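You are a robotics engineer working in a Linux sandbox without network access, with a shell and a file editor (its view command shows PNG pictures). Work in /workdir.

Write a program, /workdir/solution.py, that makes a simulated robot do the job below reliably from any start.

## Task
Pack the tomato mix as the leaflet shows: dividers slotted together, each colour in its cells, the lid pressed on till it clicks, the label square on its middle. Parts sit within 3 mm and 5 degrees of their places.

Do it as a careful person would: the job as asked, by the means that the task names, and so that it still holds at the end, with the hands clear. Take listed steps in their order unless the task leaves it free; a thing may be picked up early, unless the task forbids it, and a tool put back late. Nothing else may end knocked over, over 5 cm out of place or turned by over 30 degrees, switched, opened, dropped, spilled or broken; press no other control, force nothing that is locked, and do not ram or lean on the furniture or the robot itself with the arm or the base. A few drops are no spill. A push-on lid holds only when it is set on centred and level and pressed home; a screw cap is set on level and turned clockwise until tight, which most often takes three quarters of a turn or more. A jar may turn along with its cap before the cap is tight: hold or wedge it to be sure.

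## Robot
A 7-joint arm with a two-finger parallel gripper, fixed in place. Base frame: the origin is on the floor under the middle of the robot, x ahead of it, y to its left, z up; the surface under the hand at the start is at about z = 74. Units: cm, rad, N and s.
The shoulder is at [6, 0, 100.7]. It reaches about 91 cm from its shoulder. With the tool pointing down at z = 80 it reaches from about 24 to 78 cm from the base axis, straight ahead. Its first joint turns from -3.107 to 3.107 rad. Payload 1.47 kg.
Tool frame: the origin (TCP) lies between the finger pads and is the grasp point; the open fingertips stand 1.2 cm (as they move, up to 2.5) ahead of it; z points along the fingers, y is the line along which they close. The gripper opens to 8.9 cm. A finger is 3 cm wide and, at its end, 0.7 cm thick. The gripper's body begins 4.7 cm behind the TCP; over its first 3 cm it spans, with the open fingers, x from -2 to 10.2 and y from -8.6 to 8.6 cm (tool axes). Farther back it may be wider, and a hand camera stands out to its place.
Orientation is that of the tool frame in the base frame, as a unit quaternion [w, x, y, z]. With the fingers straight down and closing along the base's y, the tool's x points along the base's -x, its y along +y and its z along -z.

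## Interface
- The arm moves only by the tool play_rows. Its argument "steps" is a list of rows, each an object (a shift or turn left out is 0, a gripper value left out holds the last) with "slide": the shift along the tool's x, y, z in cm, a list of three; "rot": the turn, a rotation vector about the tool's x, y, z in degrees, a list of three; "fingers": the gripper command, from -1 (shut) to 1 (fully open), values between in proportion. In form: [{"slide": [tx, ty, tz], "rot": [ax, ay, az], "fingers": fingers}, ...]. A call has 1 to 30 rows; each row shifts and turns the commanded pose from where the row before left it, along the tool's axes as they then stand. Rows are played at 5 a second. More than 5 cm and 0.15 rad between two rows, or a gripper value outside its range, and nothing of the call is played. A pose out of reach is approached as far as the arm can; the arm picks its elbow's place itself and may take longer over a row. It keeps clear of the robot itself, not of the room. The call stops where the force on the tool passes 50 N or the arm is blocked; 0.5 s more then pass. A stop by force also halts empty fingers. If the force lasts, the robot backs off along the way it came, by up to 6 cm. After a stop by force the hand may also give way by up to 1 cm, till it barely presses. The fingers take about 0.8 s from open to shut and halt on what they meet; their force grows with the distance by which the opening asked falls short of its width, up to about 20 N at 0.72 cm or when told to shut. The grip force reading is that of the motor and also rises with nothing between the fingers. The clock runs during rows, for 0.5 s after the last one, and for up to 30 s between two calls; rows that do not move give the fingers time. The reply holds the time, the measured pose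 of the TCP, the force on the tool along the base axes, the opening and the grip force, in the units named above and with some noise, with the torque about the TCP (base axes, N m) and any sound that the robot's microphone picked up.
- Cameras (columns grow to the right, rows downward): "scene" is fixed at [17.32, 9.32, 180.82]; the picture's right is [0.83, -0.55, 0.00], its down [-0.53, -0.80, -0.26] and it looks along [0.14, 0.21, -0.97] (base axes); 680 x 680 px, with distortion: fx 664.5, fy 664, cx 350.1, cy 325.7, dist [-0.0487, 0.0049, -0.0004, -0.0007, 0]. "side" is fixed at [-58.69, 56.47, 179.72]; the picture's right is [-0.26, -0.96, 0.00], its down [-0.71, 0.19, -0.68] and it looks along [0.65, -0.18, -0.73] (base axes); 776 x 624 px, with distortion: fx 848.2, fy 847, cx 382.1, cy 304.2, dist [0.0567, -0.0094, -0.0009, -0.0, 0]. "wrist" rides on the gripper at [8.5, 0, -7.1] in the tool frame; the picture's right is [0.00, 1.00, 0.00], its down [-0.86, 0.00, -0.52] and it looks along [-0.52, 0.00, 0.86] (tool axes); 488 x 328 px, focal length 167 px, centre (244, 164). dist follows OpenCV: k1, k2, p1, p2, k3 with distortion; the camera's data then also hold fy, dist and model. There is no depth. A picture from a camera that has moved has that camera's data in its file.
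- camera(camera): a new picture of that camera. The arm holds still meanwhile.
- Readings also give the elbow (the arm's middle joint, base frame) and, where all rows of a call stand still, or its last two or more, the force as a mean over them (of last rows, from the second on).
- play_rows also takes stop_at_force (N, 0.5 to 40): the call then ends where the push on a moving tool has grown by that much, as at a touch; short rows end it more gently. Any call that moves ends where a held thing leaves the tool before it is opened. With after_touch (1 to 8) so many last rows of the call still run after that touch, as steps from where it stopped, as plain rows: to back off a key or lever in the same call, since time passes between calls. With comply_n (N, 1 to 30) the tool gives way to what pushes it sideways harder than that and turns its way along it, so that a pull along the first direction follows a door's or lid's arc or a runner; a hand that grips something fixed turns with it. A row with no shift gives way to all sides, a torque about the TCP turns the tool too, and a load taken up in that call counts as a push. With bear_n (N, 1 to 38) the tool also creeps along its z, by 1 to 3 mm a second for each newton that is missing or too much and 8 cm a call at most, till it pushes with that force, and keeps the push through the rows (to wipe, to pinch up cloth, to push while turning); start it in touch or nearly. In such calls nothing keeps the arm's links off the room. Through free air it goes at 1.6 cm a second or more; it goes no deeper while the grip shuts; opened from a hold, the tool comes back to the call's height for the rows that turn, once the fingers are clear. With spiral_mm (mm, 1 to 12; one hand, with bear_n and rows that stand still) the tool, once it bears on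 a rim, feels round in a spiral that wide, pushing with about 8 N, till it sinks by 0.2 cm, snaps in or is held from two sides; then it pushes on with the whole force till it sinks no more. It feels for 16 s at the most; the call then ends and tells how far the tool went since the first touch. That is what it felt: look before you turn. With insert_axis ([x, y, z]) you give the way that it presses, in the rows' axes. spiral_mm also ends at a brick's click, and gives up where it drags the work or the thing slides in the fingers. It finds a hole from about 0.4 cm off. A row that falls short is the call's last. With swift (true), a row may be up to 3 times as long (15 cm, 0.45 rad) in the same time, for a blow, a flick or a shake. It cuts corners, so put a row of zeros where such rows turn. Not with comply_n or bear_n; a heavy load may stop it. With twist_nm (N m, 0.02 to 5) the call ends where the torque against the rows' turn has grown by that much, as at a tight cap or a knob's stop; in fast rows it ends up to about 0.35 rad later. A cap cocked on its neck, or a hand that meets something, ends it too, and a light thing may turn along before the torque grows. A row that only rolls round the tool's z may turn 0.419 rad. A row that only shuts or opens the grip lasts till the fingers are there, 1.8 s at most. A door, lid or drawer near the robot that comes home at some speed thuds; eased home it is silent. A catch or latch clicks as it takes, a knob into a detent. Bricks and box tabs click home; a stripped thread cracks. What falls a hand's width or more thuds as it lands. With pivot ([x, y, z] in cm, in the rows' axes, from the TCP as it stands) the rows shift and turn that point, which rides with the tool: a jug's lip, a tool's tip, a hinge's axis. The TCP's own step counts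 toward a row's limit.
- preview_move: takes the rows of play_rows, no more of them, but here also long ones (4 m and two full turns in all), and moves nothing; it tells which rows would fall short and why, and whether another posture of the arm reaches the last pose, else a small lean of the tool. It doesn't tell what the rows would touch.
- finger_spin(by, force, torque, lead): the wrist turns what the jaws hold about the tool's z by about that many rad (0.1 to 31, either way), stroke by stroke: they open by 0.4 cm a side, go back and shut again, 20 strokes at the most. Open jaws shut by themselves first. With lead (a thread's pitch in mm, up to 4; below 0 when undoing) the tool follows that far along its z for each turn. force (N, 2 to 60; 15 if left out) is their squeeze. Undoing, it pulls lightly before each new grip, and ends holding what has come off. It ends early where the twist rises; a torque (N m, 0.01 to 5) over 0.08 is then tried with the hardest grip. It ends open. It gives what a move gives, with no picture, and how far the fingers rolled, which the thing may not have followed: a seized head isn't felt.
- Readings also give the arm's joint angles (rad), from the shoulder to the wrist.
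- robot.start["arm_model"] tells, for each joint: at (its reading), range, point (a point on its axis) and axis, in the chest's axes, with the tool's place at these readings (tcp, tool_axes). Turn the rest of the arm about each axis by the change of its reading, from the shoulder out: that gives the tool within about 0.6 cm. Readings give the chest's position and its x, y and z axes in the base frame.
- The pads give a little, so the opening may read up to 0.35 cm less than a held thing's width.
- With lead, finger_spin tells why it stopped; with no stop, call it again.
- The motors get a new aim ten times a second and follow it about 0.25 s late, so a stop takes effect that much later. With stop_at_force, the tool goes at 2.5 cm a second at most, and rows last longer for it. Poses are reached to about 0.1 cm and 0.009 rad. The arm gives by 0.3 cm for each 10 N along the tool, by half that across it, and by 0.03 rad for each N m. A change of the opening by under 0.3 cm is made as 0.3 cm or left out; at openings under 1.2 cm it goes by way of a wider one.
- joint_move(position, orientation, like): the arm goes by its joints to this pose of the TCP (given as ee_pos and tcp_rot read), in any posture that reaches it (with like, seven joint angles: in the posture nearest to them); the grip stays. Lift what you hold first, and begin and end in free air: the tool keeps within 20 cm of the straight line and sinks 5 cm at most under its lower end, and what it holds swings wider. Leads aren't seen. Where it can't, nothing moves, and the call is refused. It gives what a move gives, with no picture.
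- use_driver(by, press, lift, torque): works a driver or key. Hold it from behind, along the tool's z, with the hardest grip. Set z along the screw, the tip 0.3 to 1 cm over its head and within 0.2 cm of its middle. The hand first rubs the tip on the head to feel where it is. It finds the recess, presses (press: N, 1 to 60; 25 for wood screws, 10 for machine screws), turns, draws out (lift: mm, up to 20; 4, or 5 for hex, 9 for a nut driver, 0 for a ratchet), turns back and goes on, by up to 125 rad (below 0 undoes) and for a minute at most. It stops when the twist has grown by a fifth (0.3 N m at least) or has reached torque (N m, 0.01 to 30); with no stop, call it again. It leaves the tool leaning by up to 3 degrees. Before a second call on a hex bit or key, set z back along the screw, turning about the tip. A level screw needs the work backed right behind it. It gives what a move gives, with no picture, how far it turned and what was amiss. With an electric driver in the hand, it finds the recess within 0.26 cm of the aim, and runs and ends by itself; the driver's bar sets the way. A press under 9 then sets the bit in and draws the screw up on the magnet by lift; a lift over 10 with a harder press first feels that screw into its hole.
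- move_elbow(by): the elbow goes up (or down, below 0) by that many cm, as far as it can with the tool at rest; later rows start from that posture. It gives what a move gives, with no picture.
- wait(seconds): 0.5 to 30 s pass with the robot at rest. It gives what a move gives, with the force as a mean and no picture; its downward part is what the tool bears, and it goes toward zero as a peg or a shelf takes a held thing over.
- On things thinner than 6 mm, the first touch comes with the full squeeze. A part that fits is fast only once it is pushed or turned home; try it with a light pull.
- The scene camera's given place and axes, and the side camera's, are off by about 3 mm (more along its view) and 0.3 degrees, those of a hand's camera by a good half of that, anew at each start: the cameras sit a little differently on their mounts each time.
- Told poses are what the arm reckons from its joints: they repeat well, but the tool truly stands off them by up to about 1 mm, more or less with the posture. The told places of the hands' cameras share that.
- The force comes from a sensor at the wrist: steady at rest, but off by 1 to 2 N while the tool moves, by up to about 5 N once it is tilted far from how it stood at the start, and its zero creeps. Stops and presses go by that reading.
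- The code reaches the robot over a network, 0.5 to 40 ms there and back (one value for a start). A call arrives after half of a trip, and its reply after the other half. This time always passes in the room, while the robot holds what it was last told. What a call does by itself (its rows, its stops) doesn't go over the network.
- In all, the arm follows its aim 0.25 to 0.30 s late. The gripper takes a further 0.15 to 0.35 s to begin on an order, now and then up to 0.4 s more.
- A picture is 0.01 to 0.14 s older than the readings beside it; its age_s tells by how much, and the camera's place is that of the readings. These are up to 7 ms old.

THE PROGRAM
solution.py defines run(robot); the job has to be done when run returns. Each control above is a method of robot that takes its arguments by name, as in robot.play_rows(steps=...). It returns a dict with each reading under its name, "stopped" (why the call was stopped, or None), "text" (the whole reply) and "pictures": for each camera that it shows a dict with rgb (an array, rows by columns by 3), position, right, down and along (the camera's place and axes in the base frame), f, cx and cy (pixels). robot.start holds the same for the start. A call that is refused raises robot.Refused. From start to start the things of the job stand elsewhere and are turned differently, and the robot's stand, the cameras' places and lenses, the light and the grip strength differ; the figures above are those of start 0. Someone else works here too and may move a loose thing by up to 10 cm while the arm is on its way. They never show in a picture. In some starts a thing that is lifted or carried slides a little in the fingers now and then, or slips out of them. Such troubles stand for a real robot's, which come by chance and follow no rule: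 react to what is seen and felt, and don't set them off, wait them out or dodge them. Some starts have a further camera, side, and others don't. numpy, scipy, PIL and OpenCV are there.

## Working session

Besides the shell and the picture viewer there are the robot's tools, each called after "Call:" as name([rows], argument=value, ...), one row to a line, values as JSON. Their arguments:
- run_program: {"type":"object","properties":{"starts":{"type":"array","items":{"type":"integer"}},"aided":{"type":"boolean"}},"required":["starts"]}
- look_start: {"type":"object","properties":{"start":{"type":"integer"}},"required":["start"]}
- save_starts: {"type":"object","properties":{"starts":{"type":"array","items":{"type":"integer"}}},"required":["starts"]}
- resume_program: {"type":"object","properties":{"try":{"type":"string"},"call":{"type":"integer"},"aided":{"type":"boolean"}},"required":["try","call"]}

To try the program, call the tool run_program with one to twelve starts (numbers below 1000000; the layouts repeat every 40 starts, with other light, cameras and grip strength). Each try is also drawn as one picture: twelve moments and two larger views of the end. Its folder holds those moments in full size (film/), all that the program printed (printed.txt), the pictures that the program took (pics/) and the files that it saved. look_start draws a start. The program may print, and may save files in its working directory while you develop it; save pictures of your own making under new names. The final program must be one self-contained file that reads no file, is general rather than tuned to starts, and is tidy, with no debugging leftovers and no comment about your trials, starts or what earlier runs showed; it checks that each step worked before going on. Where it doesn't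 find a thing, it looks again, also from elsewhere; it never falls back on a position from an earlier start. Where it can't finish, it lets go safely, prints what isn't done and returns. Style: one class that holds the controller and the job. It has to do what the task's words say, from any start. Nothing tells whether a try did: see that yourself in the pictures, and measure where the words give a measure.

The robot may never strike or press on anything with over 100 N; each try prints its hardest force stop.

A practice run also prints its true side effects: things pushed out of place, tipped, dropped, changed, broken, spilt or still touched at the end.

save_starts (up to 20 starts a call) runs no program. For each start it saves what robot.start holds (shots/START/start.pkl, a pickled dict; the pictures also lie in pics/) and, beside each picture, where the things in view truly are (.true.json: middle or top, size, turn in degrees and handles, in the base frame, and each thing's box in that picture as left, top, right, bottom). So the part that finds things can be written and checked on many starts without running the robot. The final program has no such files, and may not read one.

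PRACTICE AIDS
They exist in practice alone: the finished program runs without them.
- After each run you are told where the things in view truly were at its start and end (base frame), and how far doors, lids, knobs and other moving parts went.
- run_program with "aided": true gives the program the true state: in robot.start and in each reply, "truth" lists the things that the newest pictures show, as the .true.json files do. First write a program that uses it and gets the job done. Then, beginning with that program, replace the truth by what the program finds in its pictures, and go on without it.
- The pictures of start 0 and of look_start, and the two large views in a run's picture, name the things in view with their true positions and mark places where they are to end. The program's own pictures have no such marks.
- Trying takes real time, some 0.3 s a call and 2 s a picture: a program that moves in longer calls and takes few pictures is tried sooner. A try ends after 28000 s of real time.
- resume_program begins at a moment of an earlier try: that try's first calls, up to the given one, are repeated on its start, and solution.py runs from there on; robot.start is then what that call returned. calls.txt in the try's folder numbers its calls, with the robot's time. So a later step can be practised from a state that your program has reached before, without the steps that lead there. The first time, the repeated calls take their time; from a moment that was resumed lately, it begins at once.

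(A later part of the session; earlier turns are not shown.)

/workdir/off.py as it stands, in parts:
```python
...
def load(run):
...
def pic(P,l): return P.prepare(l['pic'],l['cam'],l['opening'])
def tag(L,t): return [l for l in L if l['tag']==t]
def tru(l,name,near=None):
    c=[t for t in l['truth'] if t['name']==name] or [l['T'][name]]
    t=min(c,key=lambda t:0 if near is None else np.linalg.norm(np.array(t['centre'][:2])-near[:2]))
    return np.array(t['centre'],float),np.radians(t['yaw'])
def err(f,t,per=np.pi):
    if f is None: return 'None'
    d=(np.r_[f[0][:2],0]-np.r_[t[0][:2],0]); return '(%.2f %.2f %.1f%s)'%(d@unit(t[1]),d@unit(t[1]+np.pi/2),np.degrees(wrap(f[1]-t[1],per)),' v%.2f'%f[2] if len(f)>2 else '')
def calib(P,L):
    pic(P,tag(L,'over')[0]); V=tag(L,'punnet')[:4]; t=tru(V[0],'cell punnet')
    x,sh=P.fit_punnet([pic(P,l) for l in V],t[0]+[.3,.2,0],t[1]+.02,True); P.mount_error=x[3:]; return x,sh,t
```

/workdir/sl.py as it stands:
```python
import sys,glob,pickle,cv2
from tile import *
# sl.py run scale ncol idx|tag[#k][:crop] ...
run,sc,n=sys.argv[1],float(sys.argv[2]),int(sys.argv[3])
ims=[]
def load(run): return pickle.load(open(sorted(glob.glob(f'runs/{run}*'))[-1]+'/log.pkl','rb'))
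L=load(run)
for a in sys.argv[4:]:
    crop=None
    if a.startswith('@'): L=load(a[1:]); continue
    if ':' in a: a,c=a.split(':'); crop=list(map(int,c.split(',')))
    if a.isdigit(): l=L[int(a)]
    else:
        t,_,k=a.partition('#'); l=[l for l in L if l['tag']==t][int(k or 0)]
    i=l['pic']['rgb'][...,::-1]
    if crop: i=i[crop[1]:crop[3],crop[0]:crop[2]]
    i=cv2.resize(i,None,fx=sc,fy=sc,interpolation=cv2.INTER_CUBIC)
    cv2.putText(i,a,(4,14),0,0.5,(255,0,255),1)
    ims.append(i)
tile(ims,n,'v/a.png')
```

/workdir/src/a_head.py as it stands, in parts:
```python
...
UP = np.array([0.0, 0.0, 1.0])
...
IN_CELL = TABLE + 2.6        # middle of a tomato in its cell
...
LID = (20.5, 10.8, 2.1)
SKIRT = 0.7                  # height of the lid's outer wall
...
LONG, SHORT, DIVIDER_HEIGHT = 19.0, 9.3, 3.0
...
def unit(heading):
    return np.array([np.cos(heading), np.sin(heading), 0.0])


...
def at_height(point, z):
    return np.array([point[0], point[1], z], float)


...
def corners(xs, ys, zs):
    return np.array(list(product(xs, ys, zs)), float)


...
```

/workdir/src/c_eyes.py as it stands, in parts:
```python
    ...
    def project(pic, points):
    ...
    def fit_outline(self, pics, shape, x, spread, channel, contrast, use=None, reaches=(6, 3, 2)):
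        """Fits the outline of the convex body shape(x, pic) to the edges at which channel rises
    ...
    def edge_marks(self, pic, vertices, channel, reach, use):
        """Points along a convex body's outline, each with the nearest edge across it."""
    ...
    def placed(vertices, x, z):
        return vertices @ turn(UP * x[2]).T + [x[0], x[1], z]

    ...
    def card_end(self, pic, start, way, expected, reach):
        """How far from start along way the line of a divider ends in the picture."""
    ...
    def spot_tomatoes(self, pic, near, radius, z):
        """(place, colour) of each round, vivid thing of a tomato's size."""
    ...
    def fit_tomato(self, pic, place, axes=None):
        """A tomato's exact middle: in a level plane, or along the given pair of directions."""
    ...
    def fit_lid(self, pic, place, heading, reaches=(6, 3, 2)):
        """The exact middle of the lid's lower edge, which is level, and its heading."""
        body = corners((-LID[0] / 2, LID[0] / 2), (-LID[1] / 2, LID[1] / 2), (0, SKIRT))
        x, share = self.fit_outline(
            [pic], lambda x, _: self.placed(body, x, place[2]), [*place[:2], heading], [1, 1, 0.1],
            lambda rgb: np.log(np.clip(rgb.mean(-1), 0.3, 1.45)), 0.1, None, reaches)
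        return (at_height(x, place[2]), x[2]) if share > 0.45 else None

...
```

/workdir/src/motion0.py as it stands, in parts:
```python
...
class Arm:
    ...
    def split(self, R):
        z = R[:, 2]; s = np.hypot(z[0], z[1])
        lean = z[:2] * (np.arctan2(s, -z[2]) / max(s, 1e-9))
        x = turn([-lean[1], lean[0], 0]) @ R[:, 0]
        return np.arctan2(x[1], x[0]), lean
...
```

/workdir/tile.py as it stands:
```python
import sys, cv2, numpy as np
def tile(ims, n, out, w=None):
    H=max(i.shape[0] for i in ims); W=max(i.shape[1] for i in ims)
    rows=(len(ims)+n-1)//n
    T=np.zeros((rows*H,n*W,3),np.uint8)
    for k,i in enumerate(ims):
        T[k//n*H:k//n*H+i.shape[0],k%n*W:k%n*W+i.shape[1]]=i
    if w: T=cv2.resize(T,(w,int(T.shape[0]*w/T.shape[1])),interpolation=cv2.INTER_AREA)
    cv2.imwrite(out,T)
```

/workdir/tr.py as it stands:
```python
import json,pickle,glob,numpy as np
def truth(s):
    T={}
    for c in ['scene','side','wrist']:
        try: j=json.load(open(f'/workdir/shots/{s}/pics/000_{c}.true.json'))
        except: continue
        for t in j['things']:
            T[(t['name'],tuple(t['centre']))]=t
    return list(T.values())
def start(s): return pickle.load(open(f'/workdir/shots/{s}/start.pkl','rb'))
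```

```bash
cd /workdir; cat > t7.py <<'E'
from off import *
def full(l,name,near):
    c=[t for t in l['truth'] if t['name']==name]
    if not c: return None
    t=min(c,key=lambda t:np.linalg.norm(np.array(t['centre'])-near)); return np.array(t['centre'],float),np.radians(t['yaw']),t['tilt']
for run in ('020_start18','022_start5','022_start8','022_start31','022_start38'):
    P,L=load(run); print(run); x,sh,t=calib(P,L); print('  calib',err((x,x[2]),t))
    o=[]
    for l in tag(L,'div_up')+tag(L,'div_over'):
        p=pic(P,l); T=min([t for t in [full(l,n,l['p'])and(*full(l,n,l['p']),le) for n,le in(('long divider',LONG),('short divider',SHORT))] if t],key=lambda t:np.linalg.norm(t[0]-l['p']))
        way=l['R'][:,0]*[1,1,0]; way/=np.linalg.norm(way); le=T[3]; c=T[0]-l['R'][:,1]*((T[0]-l['p'])@l['R'][:,1])
        z=-1.5 if (p.origin-c)@way>le/2 else 1.5
        e=P.card_end(p,c+UP*z,way,le/2,1.0); o.append(l['tag'][4:]+('L' if le==LONG else 's')+('None' if e is None else '%.2f'%(e-le/2)))
    print('  div',' '.join(o))
    o=[]
    for l in tag(L,'tom_over')[:8]:
        p=pic(P,l); T=full(l,'cocktail tomato',l['p']); f=P.fit_tomato(p,T[0]+l['R'][:,0]*0.2,l['R'].T[:2])
        o.append(str(None if f is None else (l['R'].T@(f-T[0]))[:2].round(2)))
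    print('  tom held',' '.join(o)); o=[]
    for l in tag(L,'tom_done')[:8]:
        p=pic(P,l); T=full(l,'cocktail tomato',l['p']-UP*9); f=P.fit_tomato(p,at_height(T[0],IN_CELL)+[.2,.1,0]); s=P.spot_tomatoes(p,T[0],3,IN_CELL)
        o.append(str(None if f is None else (f-T[0])[:2].round(2))+''.join(c[0] for _,c in s))
    print('  tom cell',' '.join(o)); o=[]
    for l in L:
        if l['tag'] in('lid_up','lid_cross','lid_staged','lid_over','lid_low','lid_done'):
            p=pic(P,l); T=full(l,'domed lid',l['p'])
            if not T: continue
            f=P.fit_lid(p,T[0]-UP*1.05+unit(T[1])*.3,T[1]); o.append(l['tag'][4:]+err(f,T))
    print('  lid',' '.join(o))
E
python3 t7.py;  python3 sl.py 022_start5 1.3 3 div_over#0 div_over#1 div_done#3 tom_over#5 tom_done#5 lid_up lid_over lid_low @022_start8 lid_staged
```

```text
020_start18
  calib (-0.11 -0.16 0.1)
  div upL-0.10 ups-0.20 ups-0.26 ups-0.20 overL-0.11 overs-0.25 overs-0.23
  tom held [-0.12 -0.07] [-0.08 -0.06] [-0.03 -0.15] [-0.15 -0.11] [-0.27 -0.18] [-0.16 -0.14] [-0.17 -0.16] [-0.19 -0.02]
  tom cell [-0.2  -0.29]r [-0.31 -0.01]yr [-0.17 -0.11]yg [-0.43 -0.06]og [-0.19  0.07]rg [-0.42 -0.04]og [-0.42 -0.19]org [-0.43 -0.04]ory
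  lid 
022_start5
  calib (-0.01 0.07 0.0)
  div upL0.02 ups-0.06 ups-0.15 ups-0.10 overL-0.03 overs-0.02 overs-0.09 overs-0.13
  tom held [ 0.01 -0.05] [ 0.07 -0.04] [0.12 0.03] [-0.01 -0.08] [-0.13 -0.11] [-0.02 -0.08] [ 0.   -0.09] [-0.03 -0.04]
  tom cell [-0.12 -0.09]r [-0.08 -0.02]yr [-0.05  0.05]yg [-0.23 -0.06]og [-0.11 -0.15]rg [0.17 0.25]yog [-0.06 -0.14]org [-0.19 -0.14]ory
  lid upNone overNone lowNone doneNone
022_start8
  calib (0.12 0.04 -0.3)
  div upL0.07 ups-0.05 ups0.03 ups0.01 overL0.08 overs-0.13 overs-0.14 overs-0.12
  tom held [0.04 0.2 ] [0.01 0.14] [0.09 0.07] [0.03 0.13] [-0.05  0.05] [0.14 0.01] [0.01 0.13] [0.08 0.19]
  tom cell [ 0.01 -0.19]r [ 0.05 -0.05]yr [ 0.11 -0.08]yg [ 0.03 -0.1 ]og [0.09 0.01]rg [ 0.08 -0.04]yog [0.05 0.02]org [ 0.01 -0.04]ory
  lid upNone cross(0.14 -0.11 0.0) staged(-0.04 -0.15 -0.0) upNone overNone lowNone doneNone
022_start31
  calib (0.06 -0.02 0.2)
  div upL0.06 ups0.01 ups0.03 ups-0.05 overL-0.00 overs-0.23 oversNone oversNone
  tom held [0.   0.08] [0.09 0.11] [-0.26 -0.44] [-0.15  0.12] [-0.14 -0.03] [-0.16  0.09] [-0.11  0.09]
  tom cell [-0.21  0.21]r Noner None [ 0.18 -0.33]og [ 0.12 -0.2 ]oogg [ 0.1  -0.17]roo [ 0.08 -0.25]yr
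  lid upNone crossNone stagedNone upNone overNone lowNone done(0.12 -0.18 -0.0)
022_start38
  calib (0.02 -0.05 0.0)
  div upL0.06 ups0.01 ups0.02 ups0.02 overL-0.06 overs-0.22 overs-0.24 overs-0.20
  tom held [-0.03  0.02] [-0.04  0.  ] [-0.18  0.05] [-0.07 -0.05] [-0.07  0.07] [-0.2  -0.11] [-0.1  -0.03]
  tom cell [-0.15 -0.19]r Noner [0.23 0.15]y [-0.12 -0.14]o [0.21 0.13]gg [-0.01  0.09]r [-0.12 -0.04]oy
  lid upNone overNone low(0.52 0.33 -0.3) doneNone
```

View /workdir/v/a.png

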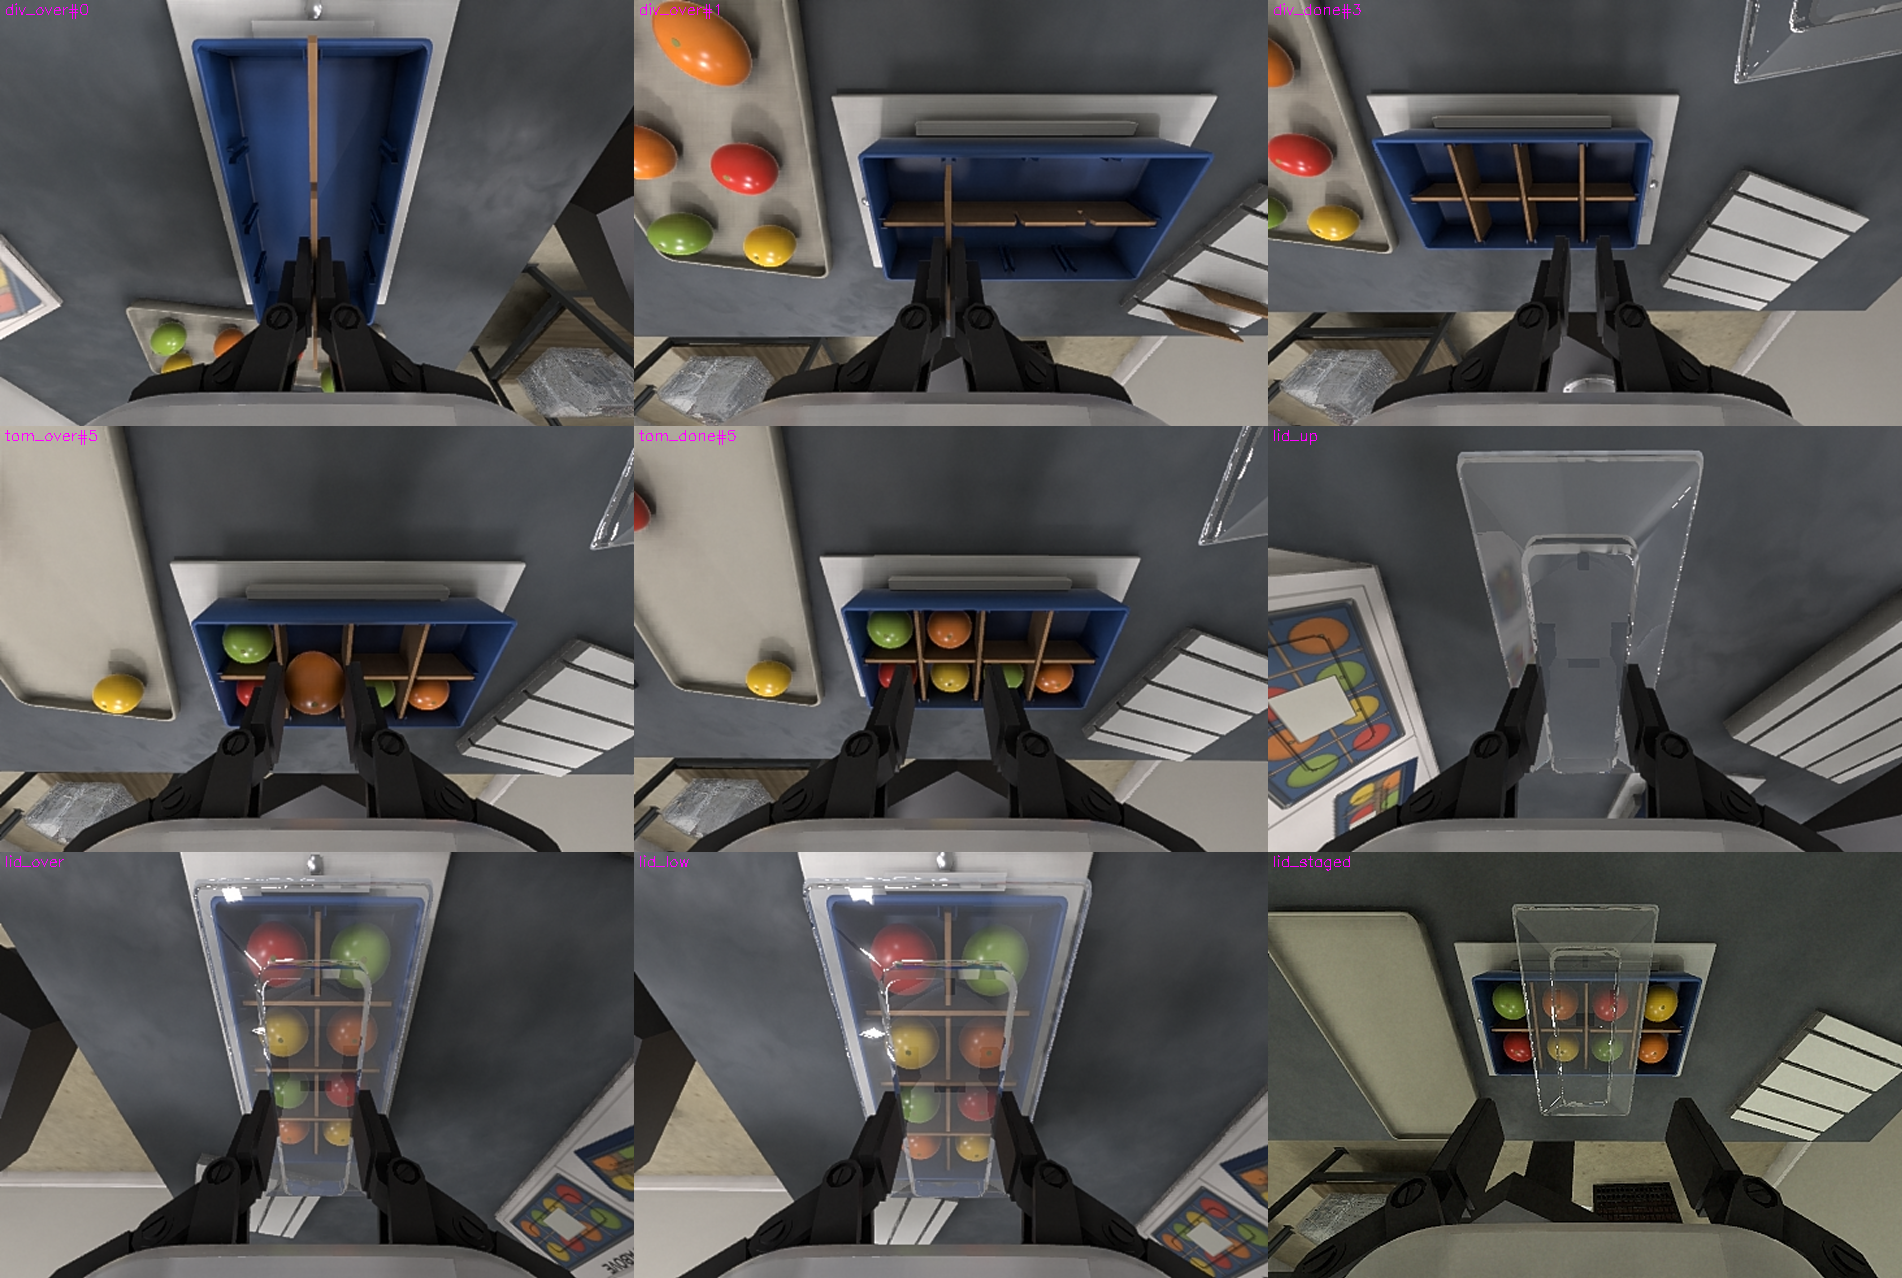

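```bash
cd /workdir; cat > t8.py <<'E'
from off import *
ims=[]
body = corners((-LID[0] / 2, LID[0] / 2), (-LID[1] / 2, LID[1] / 2), (0, SKIRT))
for run,tg in (('022_start5','lid_up'),('022_start8','lid_up'),('022_start38','lid_up'),('022_start5','lid_over')):
    P,L=load(run); calib(P,L); l=tag(L,tg)[-1]; p=pic(P,l); T=tru(l,'domed lid'); print(T,l['p'],[t for t in l['truth'] if t['name']=='domed lid'])
    V=P.placed(body,[*T[0][:2],T[1]],T[0][2]-1.05); i=cv2.resize(l['pic']['rgb'][...,::-1].copy(),None,fx=2,fy=2,interpolation=cv2.INTER_CUBIC)
    ch=lambda rgb: np.log(np.clip(rgb.mean(-1), 0.3, 1.45))
    m=P.edge_marks(p,V,ch,3,None)
    for uv in P.project(p,V): cv2.circle(i,tuple(np.int32(uv*2+.5)),3,(0,0,255),1)
    for uv,s in zip(m.found,m.strength): cv2.circle(i,tuple(np.int32(uv*2+.5)),1,(0,255,0) if s>.05 else (255,0,255),-1)
    ims.append(i)
tile(ims,2,'v/a.png')
E
python3 t8.py
```

```text
(array([63.1, 30. , 78. ]), np.float64(-0.6108652381980153)) [63.1  29.99 80.32] [{'name': 'domed lid', 'centre': [63.1, 30.0, 78.0], 'size': [20.5, 10.8, 2.1], 'yaw': -35.0, 'tilt': 0, 'foot_top_z': [76.9, 79.0]}]
(array([55. , 37.5, 82.6]), np.float64(-2.356194490192345)) [54.95 37.31 84.98] [{'name': 'domed lid', 'centre': [55.0, 37.5, 82.6], 'size': [20.5, 10.8, 2.1], 'yaw': -135.0, 'tilt': 0, 'foot_top_z': [81.6, 83.7]}]
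(array([66.9, 35.4, 78. ]), np.float64(-0.8377580409572782)) [66.39 35.98 80.31] [{'name': 'domed lid', 'centre': [66.9, 35.4, 78.0], 'size': [20.5, 10.8, 2.1], 'yaw': -48.0, 'tilt': 0, 'foot_top_z': [76.9, 79.0]}]
(array([34.1, 37.4, 81.7]), np.float64(2.356194490192345)) [34.1  37.45 84.35] [{'name': 'domed lid', 'centre': [34.1, 37.4, 81.7], 'size': [20.5, 10.8, 2.1], 'yaw': 135.0, 'tilt': 0, 'foot_top_z': [80.6, 82.9]}]
```

View /workdir/v/a.png

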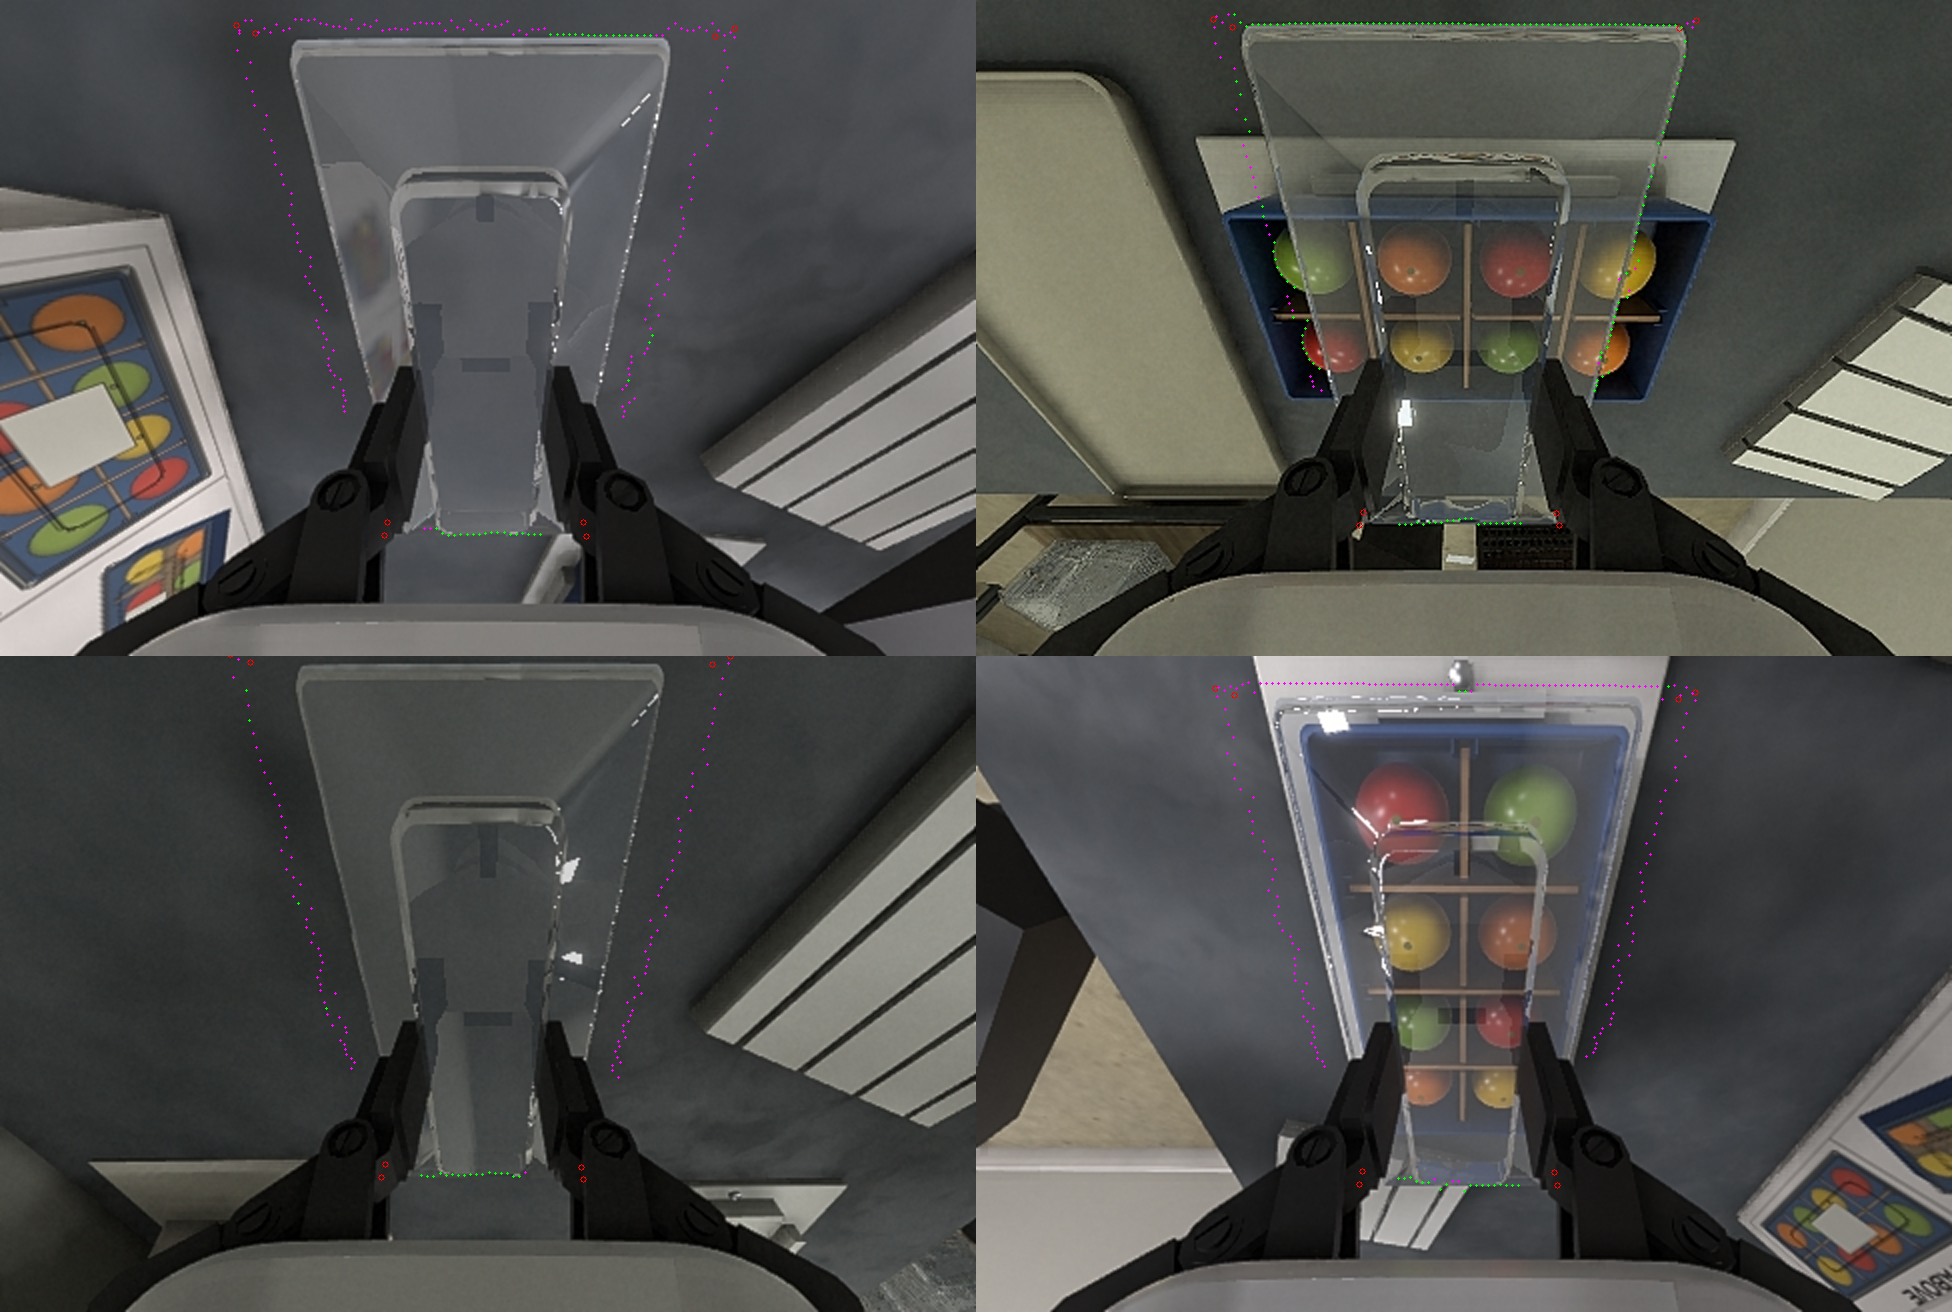

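```bash
cd /workdir; python3 - <<'E'
from off import *
for run in ('021_start18','022_start5','022_start8','022_start38','022_start31'):
    P,L=load(run)
    print(run,P.mount.round(2),L[1]['pic']['f'],[(l['tag'],l['opening']) for l in L if l['tag'] in('lid_near','lid_grip','lid_up','lid_over')])
E
python3 sl.py 022_start5 1.3 3 lid_near lid_grip lid_up lid_touch lid_pressed lid_done @022_start8 lid_grip#0 lid_up#0 lid_grip#1; grep -h lid_ runs/022_start5/printed.txt runs/022_start8/printed.txt
```

```text
021_start18 [ 8.58 -0.01 -7.12] 167.3 [('lid_near', 8.84), ('lid_grip', 4.88), ('lid_up', 4.81), ('lid_over', 4.75)]
022_start5 [ 8.54 -0.02 -7.14] 167.3 [('lid_near', 6.8), ('lid_grip', 4.36), ('lid_up', 4.36), ('lid_over', 4.36)]
022_start8 [ 8.53  0.05 -7.14] 167.3 [('lid_near', 6.79), ('lid_grip', 4.32), ('lid_up', 4.27), ('lid_grip', 5.21), ('lid_up', 5.21), ('lid_over', 5.21)]
022_start38 [ 8.49 -0.02 -7.13] 167.3 [('lid_near', 6.76), ('lid_grip', 4.2), ('lid_up', 4.16), ('lid_over', 4.16)]
022_start31 [ 8.5   0.04 -7.16] 167.3 [('lid_near', 6.79), ('lid_grip', 4.28), ('lid_up', 4.25), ('lid_grip', 4.31), ('lid_up', 4.31), ('lid_over', 4.31)]
lid_grip off [-0.06 -0.08  2.38] yaw 0 tilt 0 o 4.36 g 17.2
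lid_up off [-0.06 -0.08  2.38] yaw 0 tilt 0 o 4.36 g 17.4
lid_over off [-0.13 -0.15  2.68] yaw 0 tilt 0 o 4.36 g 17.1
lid_low off [-0.13 -0.01  2.48] yaw 0 tilt 0 o 5.15 g 21.2
lid_grip off [-1.09 -0.11  2.45] yaw 0 tilt 0 o 4.32 g 24.6
lid_up off [-1.21 -0.15  2.62] yaw 0 tilt 0 o 4.27 g 24.3
lid_grip off [-0.   -0.14  2.4 ] yaw 0 tilt 0 o 5.21 g 28.0
lid_up off [-0.   -0.14  2.4 ] yaw 0 tilt 0 o 5.21 g 27.6
lid_over off [0.   0.14 2.3 ] yaw 0 tilt 0 o 5.21 g 28.0
lid_low off [0.07 0.07 2.3 ] yaw 0 tilt 0 o 5.21 g 28.1
```

View /workdir/v/a.png

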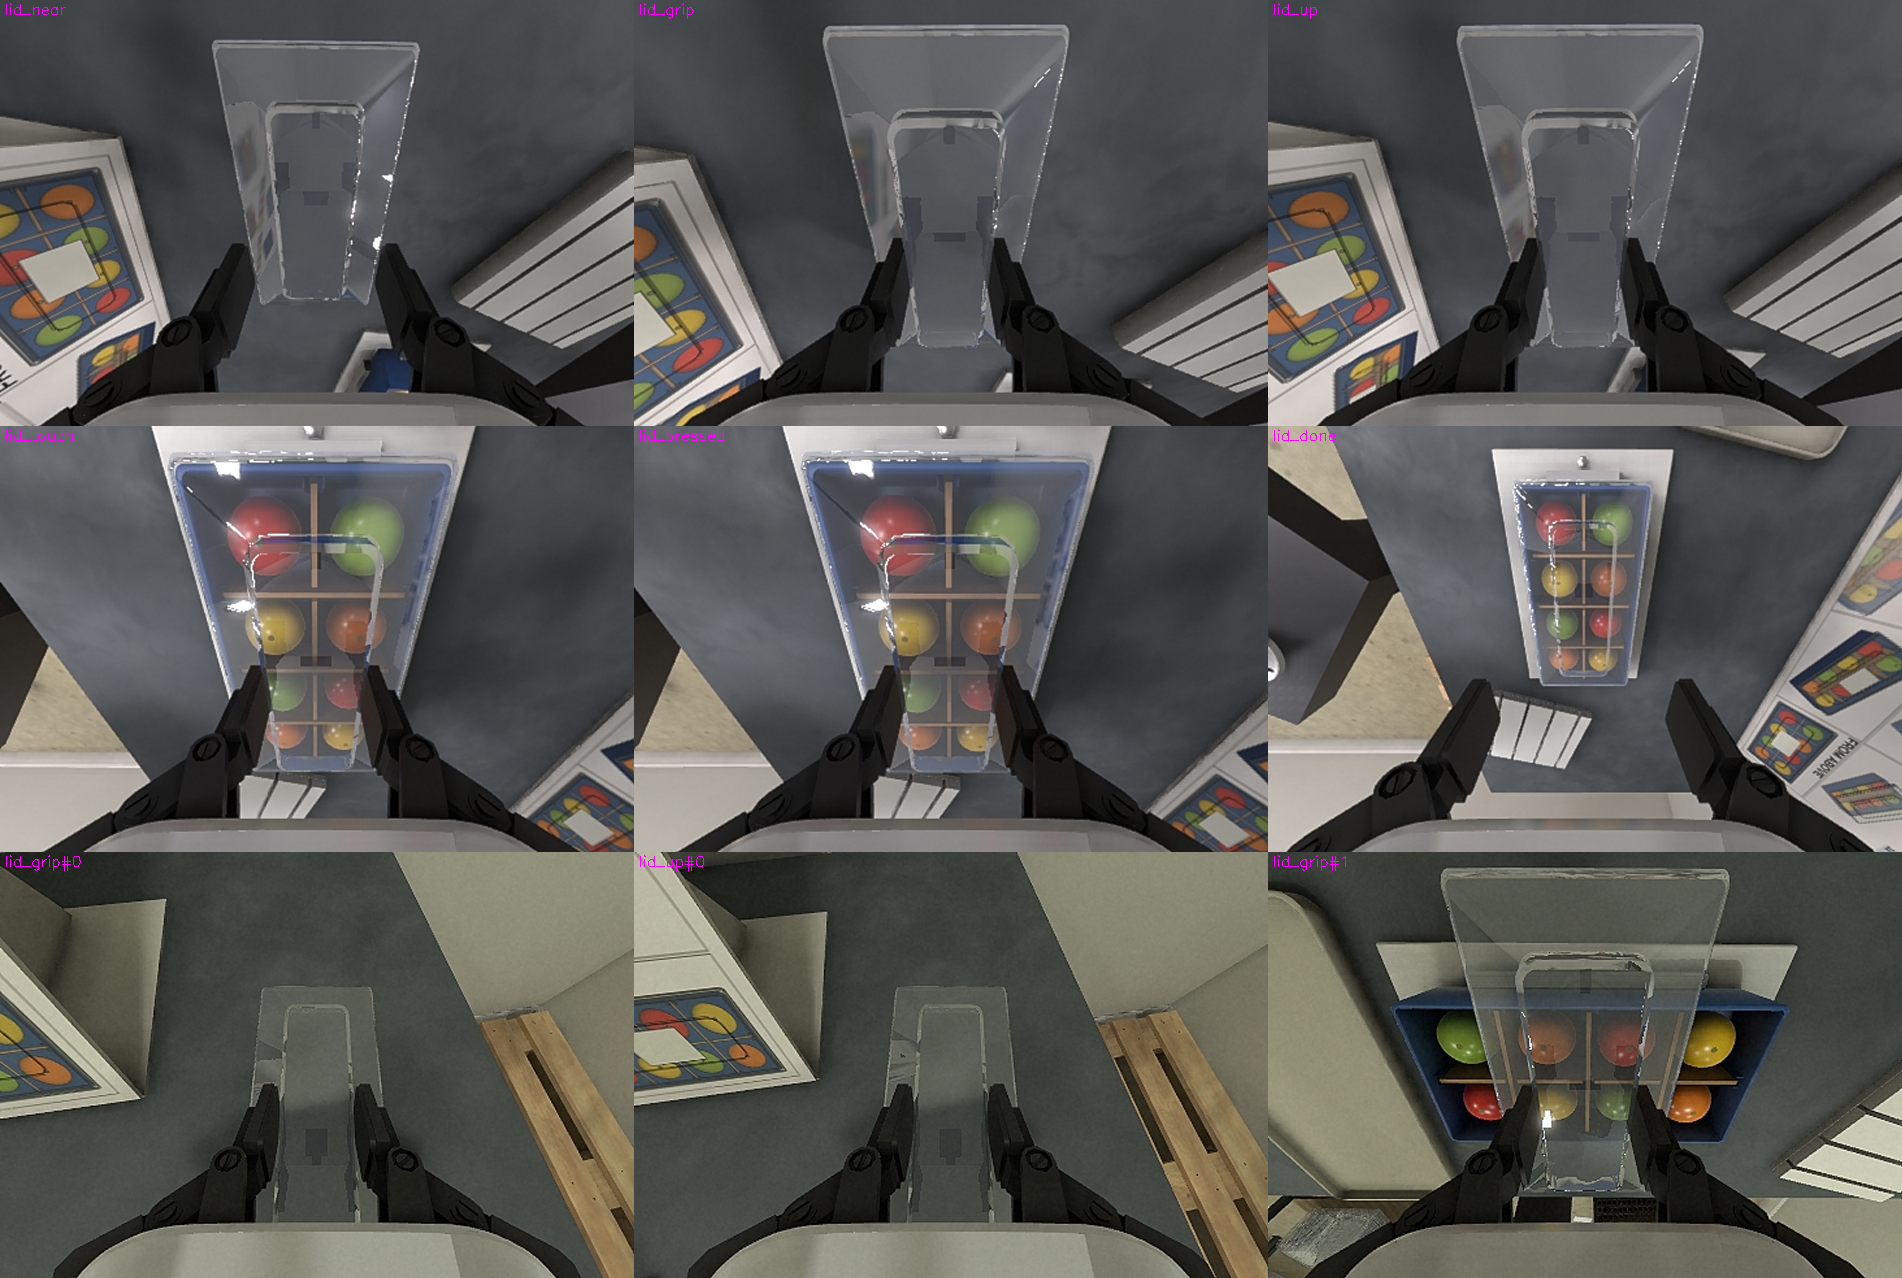

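```bash
cd /workdir; cat > t8.py <<'E'
from off import *
def fit(P,pic,place,heading,squeeze,skirt,free=False):
    def shape(x,_):
        body = corners((-LID[0] / 2, LID[0] / 2), (-LID[1] / 2*squeeze, LID[1] / 2*squeeze), (0, skirt))
        return P.placed(body, x, place[2]+x[3])
    return P.fit_outline([pic], shape, [*place[:2], heading,0], [1, 1, 0.1,0.5 if free else 1e-3], lambda rgb: np.log(np.clip(rgb.mean(-1), 0.3, 1.45)), 0.1, None, (6,3,2))
for run in ('021_start18','022_start5','022_start8','022_start31','022_start38'):
    P,L=load(run)
    if tag(L,'punnet'): calib(P,L)
    else: pic(P,L[0])
    print(run)
    for l in L:
        if l['tag'] in('lid_far','lid_near','lid_up','lid_cross','lid_staged','lid_over','lid_low','lid_done'):
            p=pic(P,l); T=tru(l,'domed lid'); o=[]
            for sk,fr in ((0.7,0),(0.35,0),(0.35,1)):
                x,sh=fit(P,p,T[0]-UP*1.05+unit(T[1])*.3,T[1],min(1,l['opening']/5.21),sk,fr); o.append(err((x,x[2],sh),T)+'%.2f'%x[3])
            print('  ',l['tag'][4:],*o)
E
python3 t8.py
```

```text
021_start18
   far (-0.19 -0.28 0.4 v0.99)-0.00 (-0.15 -0.20 0.3 v0.92)0.00 (-0.19 -0.27 0.4 v0.99)0.30
   near (0.03 -0.29 0.4 v0.90)-0.00 (-0.25 -0.34 0.3 v0.76)0.00 (-0.11 -0.31 0.3 v0.99)0.19
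   up (0.01 0.22 0.0 v0.57)0.00 (-0.32 0.11 -0.0 v0.57)0.00 (-1.47 -0.28 0.0 v0.96)-1.23
   over (-0.09 0.19 -0.2 v0.60)-0.00 (-0.42 0.32 -0.0 v0.58)0.00 (-0.23 0.24 -0.2 v0.64)0.21
   low (-0.08 -0.35 0.4 v0.46)-0.00 (-0.38 -0.07 1.8 v0.47)0.00 (-0.30 -0.19 0.9 v0.47)0.10
   done (-0.14 0.24 3.0 v0.37)0.00 (-0.22 0.34 3.1 v0.33)0.00 (-0.12 0.29 3.0 v0.35)0.21
022_start5
   far (0.04 0.13 -0.2 v0.89)-0.00 (0.06 0.14 -0.3 v1.00)0.00 (0.06 0.14 -0.3 v1.00)0.10
   near (0.80 -0.09 -0.4 v0.34)-0.00 (-0.01 0.10 -0.3 v0.83)-0.00 (0.00 0.09 -0.3 v0.91)-0.12
   up (0.16 -0.12 0.4 v0.31)0.00 (-0.29 0.04 0.8 v0.62)-0.00 (-0.49 0.06 0.5 v0.57)-0.06
   over (-0.02 -0.09 -0.1 v0.57)0.00 (0.04 0.10 -0.1 v0.30)0.00 (0.06 -0.09 -0.1 v0.55)0.38
   low (0.12 0.13 -2.2 v0.21)-0.00 (0.17 -0.04 0.5 v0.49)0.00 (0.18 -0.03 0.4 v0.47)0.03
   done (0.28 0.04 0.3 v0.35)-0.00 (-0.08 -0.06 0.3 v0.42)-0.00 (-0.12 -0.08 0.2 v0.41)-0.07
022_start8
   far (0.02 0.01 -0.6 v0.66)-0.00 (-0.19 0.06 -0.1 v1.00)-0.00 (-0.19 0.06 -0.1 v1.00)-0.04
   near (-0.13 0.11 0.1 v0.65)-0.00 (-0.40 0.03 -0.1 v0.98)0.00 (-0.35 0.04 -0.0 v0.97)0.06
   up (0.26 -0.03 -0.1 v0.60)-0.00 (-0.02 0.09 -0.2 v0.95)-0.00 (-0.10 0.10 -0.0 v0.98)-0.09
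   cross (0.14 -0.06 -0.0 v0.58)0.00 (-0.13 0.09 -0.4 v0.80)-0.00 (-0.27 0.12 -0.1 v0.86)-0.16
   staged (-0.04 -0.15 -0.0 v0.53)-0.00 (-0.08 0.00 0.2 v0.91)-0.00 (0.15 0.01 -0.0 v0.96)-0.20
   up (0.21 -0.05 0.2 v0.38)0.00 (0.22 0.13 0.1 v0.43)-0.00 (0.18 0.16 -0.2 v0.52)-0.12
   over (0.18 0.19 -0.1 v0.45)-0.00 (0.11 0.01 -0.1 v0.51)-0.00 (0.24 -0.09 -0.1 v0.58)-0.18
   low (0.25 0.17 -0.1 v0.24)-0.00 (0.07 -0.01 -0.1 v0.36)-0.00 (0.20 -0.08 -0.1 v0.59)-0.11
   done (0.17 0.05 -0.2 v0.37)-0.00 (0.13 -0.04 -0.1 v0.48)-0.00 (0.13 -0.08 -0.1 v0.51)-0.15
022_start31
   far (-0.05 0.06 0.2 v0.91)-0.00 (0.08 0.03 0.2 v1.00)0.00 (0.04 0.04 0.2 v0.99)0.15
   near (-0.10 0.05 0.5 v0.61)-0.00 (0.11 -0.07 0.3 v0.96)-0.00 (0.15 -0.07 0.2 v0.96)-0.06
   up (-0.11 -0.02 0.2 v0.62)-0.00 (0.10 -0.13 0.1 v0.95)-0.00 (0.13 -0.14 0.1 v0.96)-0.04
   cross (0.30 0.12 0.6 v0.23)-0.00 (0.30 0.01 0.2 v0.29)-0.00 (0.30 -0.02 0.5 v0.33)-0.10
   staged (0.20 0.15 1.6 v0.29)-0.00 (1.43 0.25 1.4 v0.35)0.00 (1.52 0.24 1.5 v0.38)0.08
   up (0.89 -0.13 0.7 v0.40)-0.00 (0.27 0.01 0.6 v0.26)-0.00 (0.03 0.06 0.6 v0.36)-0.12
   over (0.51 -0.15 0.7 v0.42)0.00 (-0.00 0.07 0.2 v0.58)-0.00 (-0.19 0.10 0.3 v0.67)-0.13
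   low (0.45 -0.14 0.6 v0.32)0.00 (0.05 0.12 0.0 v0.74)-0.00 (0.06 0.10 0.1 v0.84)-0.07
   done (0.12 -0.18 -0.0 v0.51)-0.00 (0.15 -0.04 -0.3 v0.76)-0.00 (0.16 -0.04 -0.4 v0.80)-0.11
022_start38
   far (0.12 0.11 -0.3 v0.81)-0.00 (-0.04 0.11 -0.2 v0.99)-0.00 (-0.04 0.11 -0.2 v0.99)-0.01
   near (0.31 0.14 -0.2 v0.34)0.00 (-0.01 -0.02 -0.2 v0.87)-0.00 (0.01 -0.02 -0.2 v0.89)-0.10
   up (0.34 0.14 -2.0 v0.31)-0.00 (-0.05 -0.01 0.4 v0.91)-0.00 (-0.22 -0.02 0.4 v0.60)-0.06
   over (0.51 0.11 -2.2 v0.30)-0.00 (-0.03 0.01 0.2 v0.75)-0.00 (0.01 0.01 0.1 v0.66)-0.03
   low (0.51 0.12 -0.2 v0.60)-0.00 (-0.09 -0.06 -0.2 v0.77)0.00 (0.03 -0.04 -0.1 v0.86)0.08
   done (0.16 -0.13 0.1 v0.35)-0.00 (0.20 0.14 -0.2 v0.53)-0.00 (0.27 0.01 -0.1 v0.77)-0.56
```

```bash
cd /workdir; grep -h -m3 -A0 'tom_up\|heard' runs/022_start5/printed.txt runs/022_start8/printed.txt; grep -h 'tom_up' runs/022_start*/printed.txt runs/020*/printed.txt | awk '{print $(NF-2),$NF}' | tr '\n' ';'; echo; grep -h heard runs/022*/printed.txt | sort | uniq -c;  python3 - <<'E'
from tr import *
import numpy as np
def unit(a): return np.array([np.cos(a),np.sin(a),0])
for s in range(40):
    T=truth(s); g=lambda n:[t for t in T if t['name']==n]
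    if not g('cell punnet'): continue
    p=g('cell punnet')[0]; C=np.array(p['centre']); az=np.arctan2(C[1],C[0]-6); psi=az-np.pi/2+((np.radians(p['yaw'])-az+np.pi/2+np.pi/2)%np.pi-np.pi/2)
    def f(n):
        if not g(n): return '--'
        t=g(n)[0]; d=np.array(t['centre'])-C; return '%s(%d,%d,%d)'%(n.split()[-1][:4],d@unit(psi),d@unit(psi+np.pi/2),(t['yaw']-np.degrees(psi)+90)%180-90)
    print(s,'az%d r%d d%d'%(np.degrees(az),np.hypot(C[1],C[0]-6),np.degrees(psi+np.pi/2-az)),*[f(n) for n in('domed lid','leaflet','divider rack','pulp tray','tomato label')])
E
```

```text
tom_up off [0.   0.   2.18] yaw -37 tilt 1 o 3.33 g 4.1
--
tom_up off [-0.03 -0.09  2.38] yaw 12 tilt 0 o 3.4 g 5.6
--
tom_up off [-0.01 -0.1   2.28] yaw 47 tilt 1 o 3.4 g 5.1
--
tom_up off [0.   0.   2.38] yaw -10 tilt 1 o 3.36 g 6.1
--
tom_up off [-0.1  -0.17  2.28] yaw 34 tilt 0 o 3.29 g 5.3
--
tom_up off [ 0.09 -0.04  2.28] yaw 73 tilt 0 o 3.29 g 5.2
3.35 7.2;3.32 6.7;3.07 0.0;3.32 4.9;3.35 9.2;3.35 7.3;3.35 8.6;3.35 6.0;3.41 6.7;3.35 7.9;3.41 6.1;3.41 6.2;3.31 5.8;3.35 5.3;3.33 4.1;3.4 5.6;3.4 5.1;3.4 5.5;3.4 5.3;3.27 4.3;3.37 5.3;3.33 3.4;3.36 6.1;3.29 5.3;3.29 5.2;3.29 4.7;3.29 4.9;3.41 5.8;3.41 6.9;3.36 5.4;3.4 5.8;3.31 5.3;3.28 3.4;3.28 4.4;3.28 4.8;3.4 5.5;3.4 4.4;3.37 5.2;
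      2    heard snap
      1    heard thud
0 az47 r46 d-2 lid(24,20,6) -- -- tray(-22,-3,9) labe(-43,-2,-19)
1 az41 r56 d3 lid(31,10,7) -- rack(30,-10,-8) -- labe(-41,9,-8)
3 az-10 r40 d10 lid(22,13,0) -- rack(27,-6,8) -- labe(-37,9,20)
4 az59 r47 d-14 lid(34,19,64) -- -- tray(-22,-1,-3) labe(-42,9,-21)
6 az53 r46 d-8 lid(1,17,2) -- rack(27,-4,31) -- labe(-36,7,31)
7 az8 r50 d-8 lid(24,25,1) -- rack(32,-3,-6) -- labe(-44,-8,-28)
9 az57 r52 d-12 lid(28,10,0) -- rack(33,-6,16) -- labe(-38,0,22)
10 az47 r46 d-2 lid(28,14,-28) leaf(4,36,2) -- -- labe(-37,12,27)
11 az59 r47 d-14 lid(33,18,61) leaf(-1,35,2) -- -- labe(-40,-5,28)
12 az47 r46 d-2 lid(26,9,-2) -- rack(30,-8,-20) -- labe(-36,7,34)
13 az3 r39 d-3 lid(14,15,-19) -- -- tray(-23,3,-2) labe(-39,5,28)
14 az41 r61 d3 lid(29,17,25) -- rack(28,-9,10) -- labe(-37,5,22)
15 az52 r51 d-7 lid(25,9,-7) -- -- tray(-21,0,-1) labe(-38,8,5)
16 az-3 r39 d3 lid(35,18,-38) -- -- tray(-25,0,-10) labe(-44,-5,-16)
18 az41 r56 d3 lid(30,22,-47) -- -- tray(-23,0,6) labe(-38,9,6)
20 az52 r51 d-7 lid(33,25,84) -- rack(25,-8,-11) -- labe(-43,0,-8)
22 az52 r51 d-7 lid(8,16,-10) -- rack(24,-10,-1) -- labe(-36,12,-1)
23 az41 r51 d3 lid(17,16,-1) -- -- tray(-22,3,1) labe(-37,-3,15)
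24 az40 r46 d4 lid(19,12,89) -- -- tray(-22,-2,-6) labe(-39,-7,22)
27 az57 r52 d-12 lid(31,20,-52) leaf(-4,30,-5) -- -- labe(-40,2,13)
29 az-3 r39 d3 lid(30,12,-2) -- rack(29,-7,-10) -- labe(-39,5,-4)
30 az3 r39 d-3 lid(24,19,31) -- rack(27,-5,-29) -- labe(-41,9,-7)
31 az-46 r61 d1 lid(36,14,73) -- -- tray(-25,-3,5) labe(-44,9,-28)
32 az41 r51 d3 lid(22,10,1) -- rack(28,-7,-23) -- labe(-43,2,-9)
34 az36 r56 d8 lid(32,18,33) -- rack(26,-7,-2) -- labe(-41,-7,4)
35 az41 r51 d3 lid(24,16,20) -- rack(29,-6,-21) -- labe(-43,0,-34)
36 az47 r46 d-2 lid(30,13,12) -- rack(30,-10,-3) -- labe(-40,-7,23)
37 az-10 r40 d10 lid(29,12,-6) -- rack(24,-8,-16) -- labe(-38,10,34)
38 az57 r52 d-12 lid(29,16,-4) -- rack(30,-3,-27) -- labe(-38,8,2)
39 az40 r46 d4 lid(33,14,24) leaf(-1,28,5) -- -- labe(-42,-5,-23)
```

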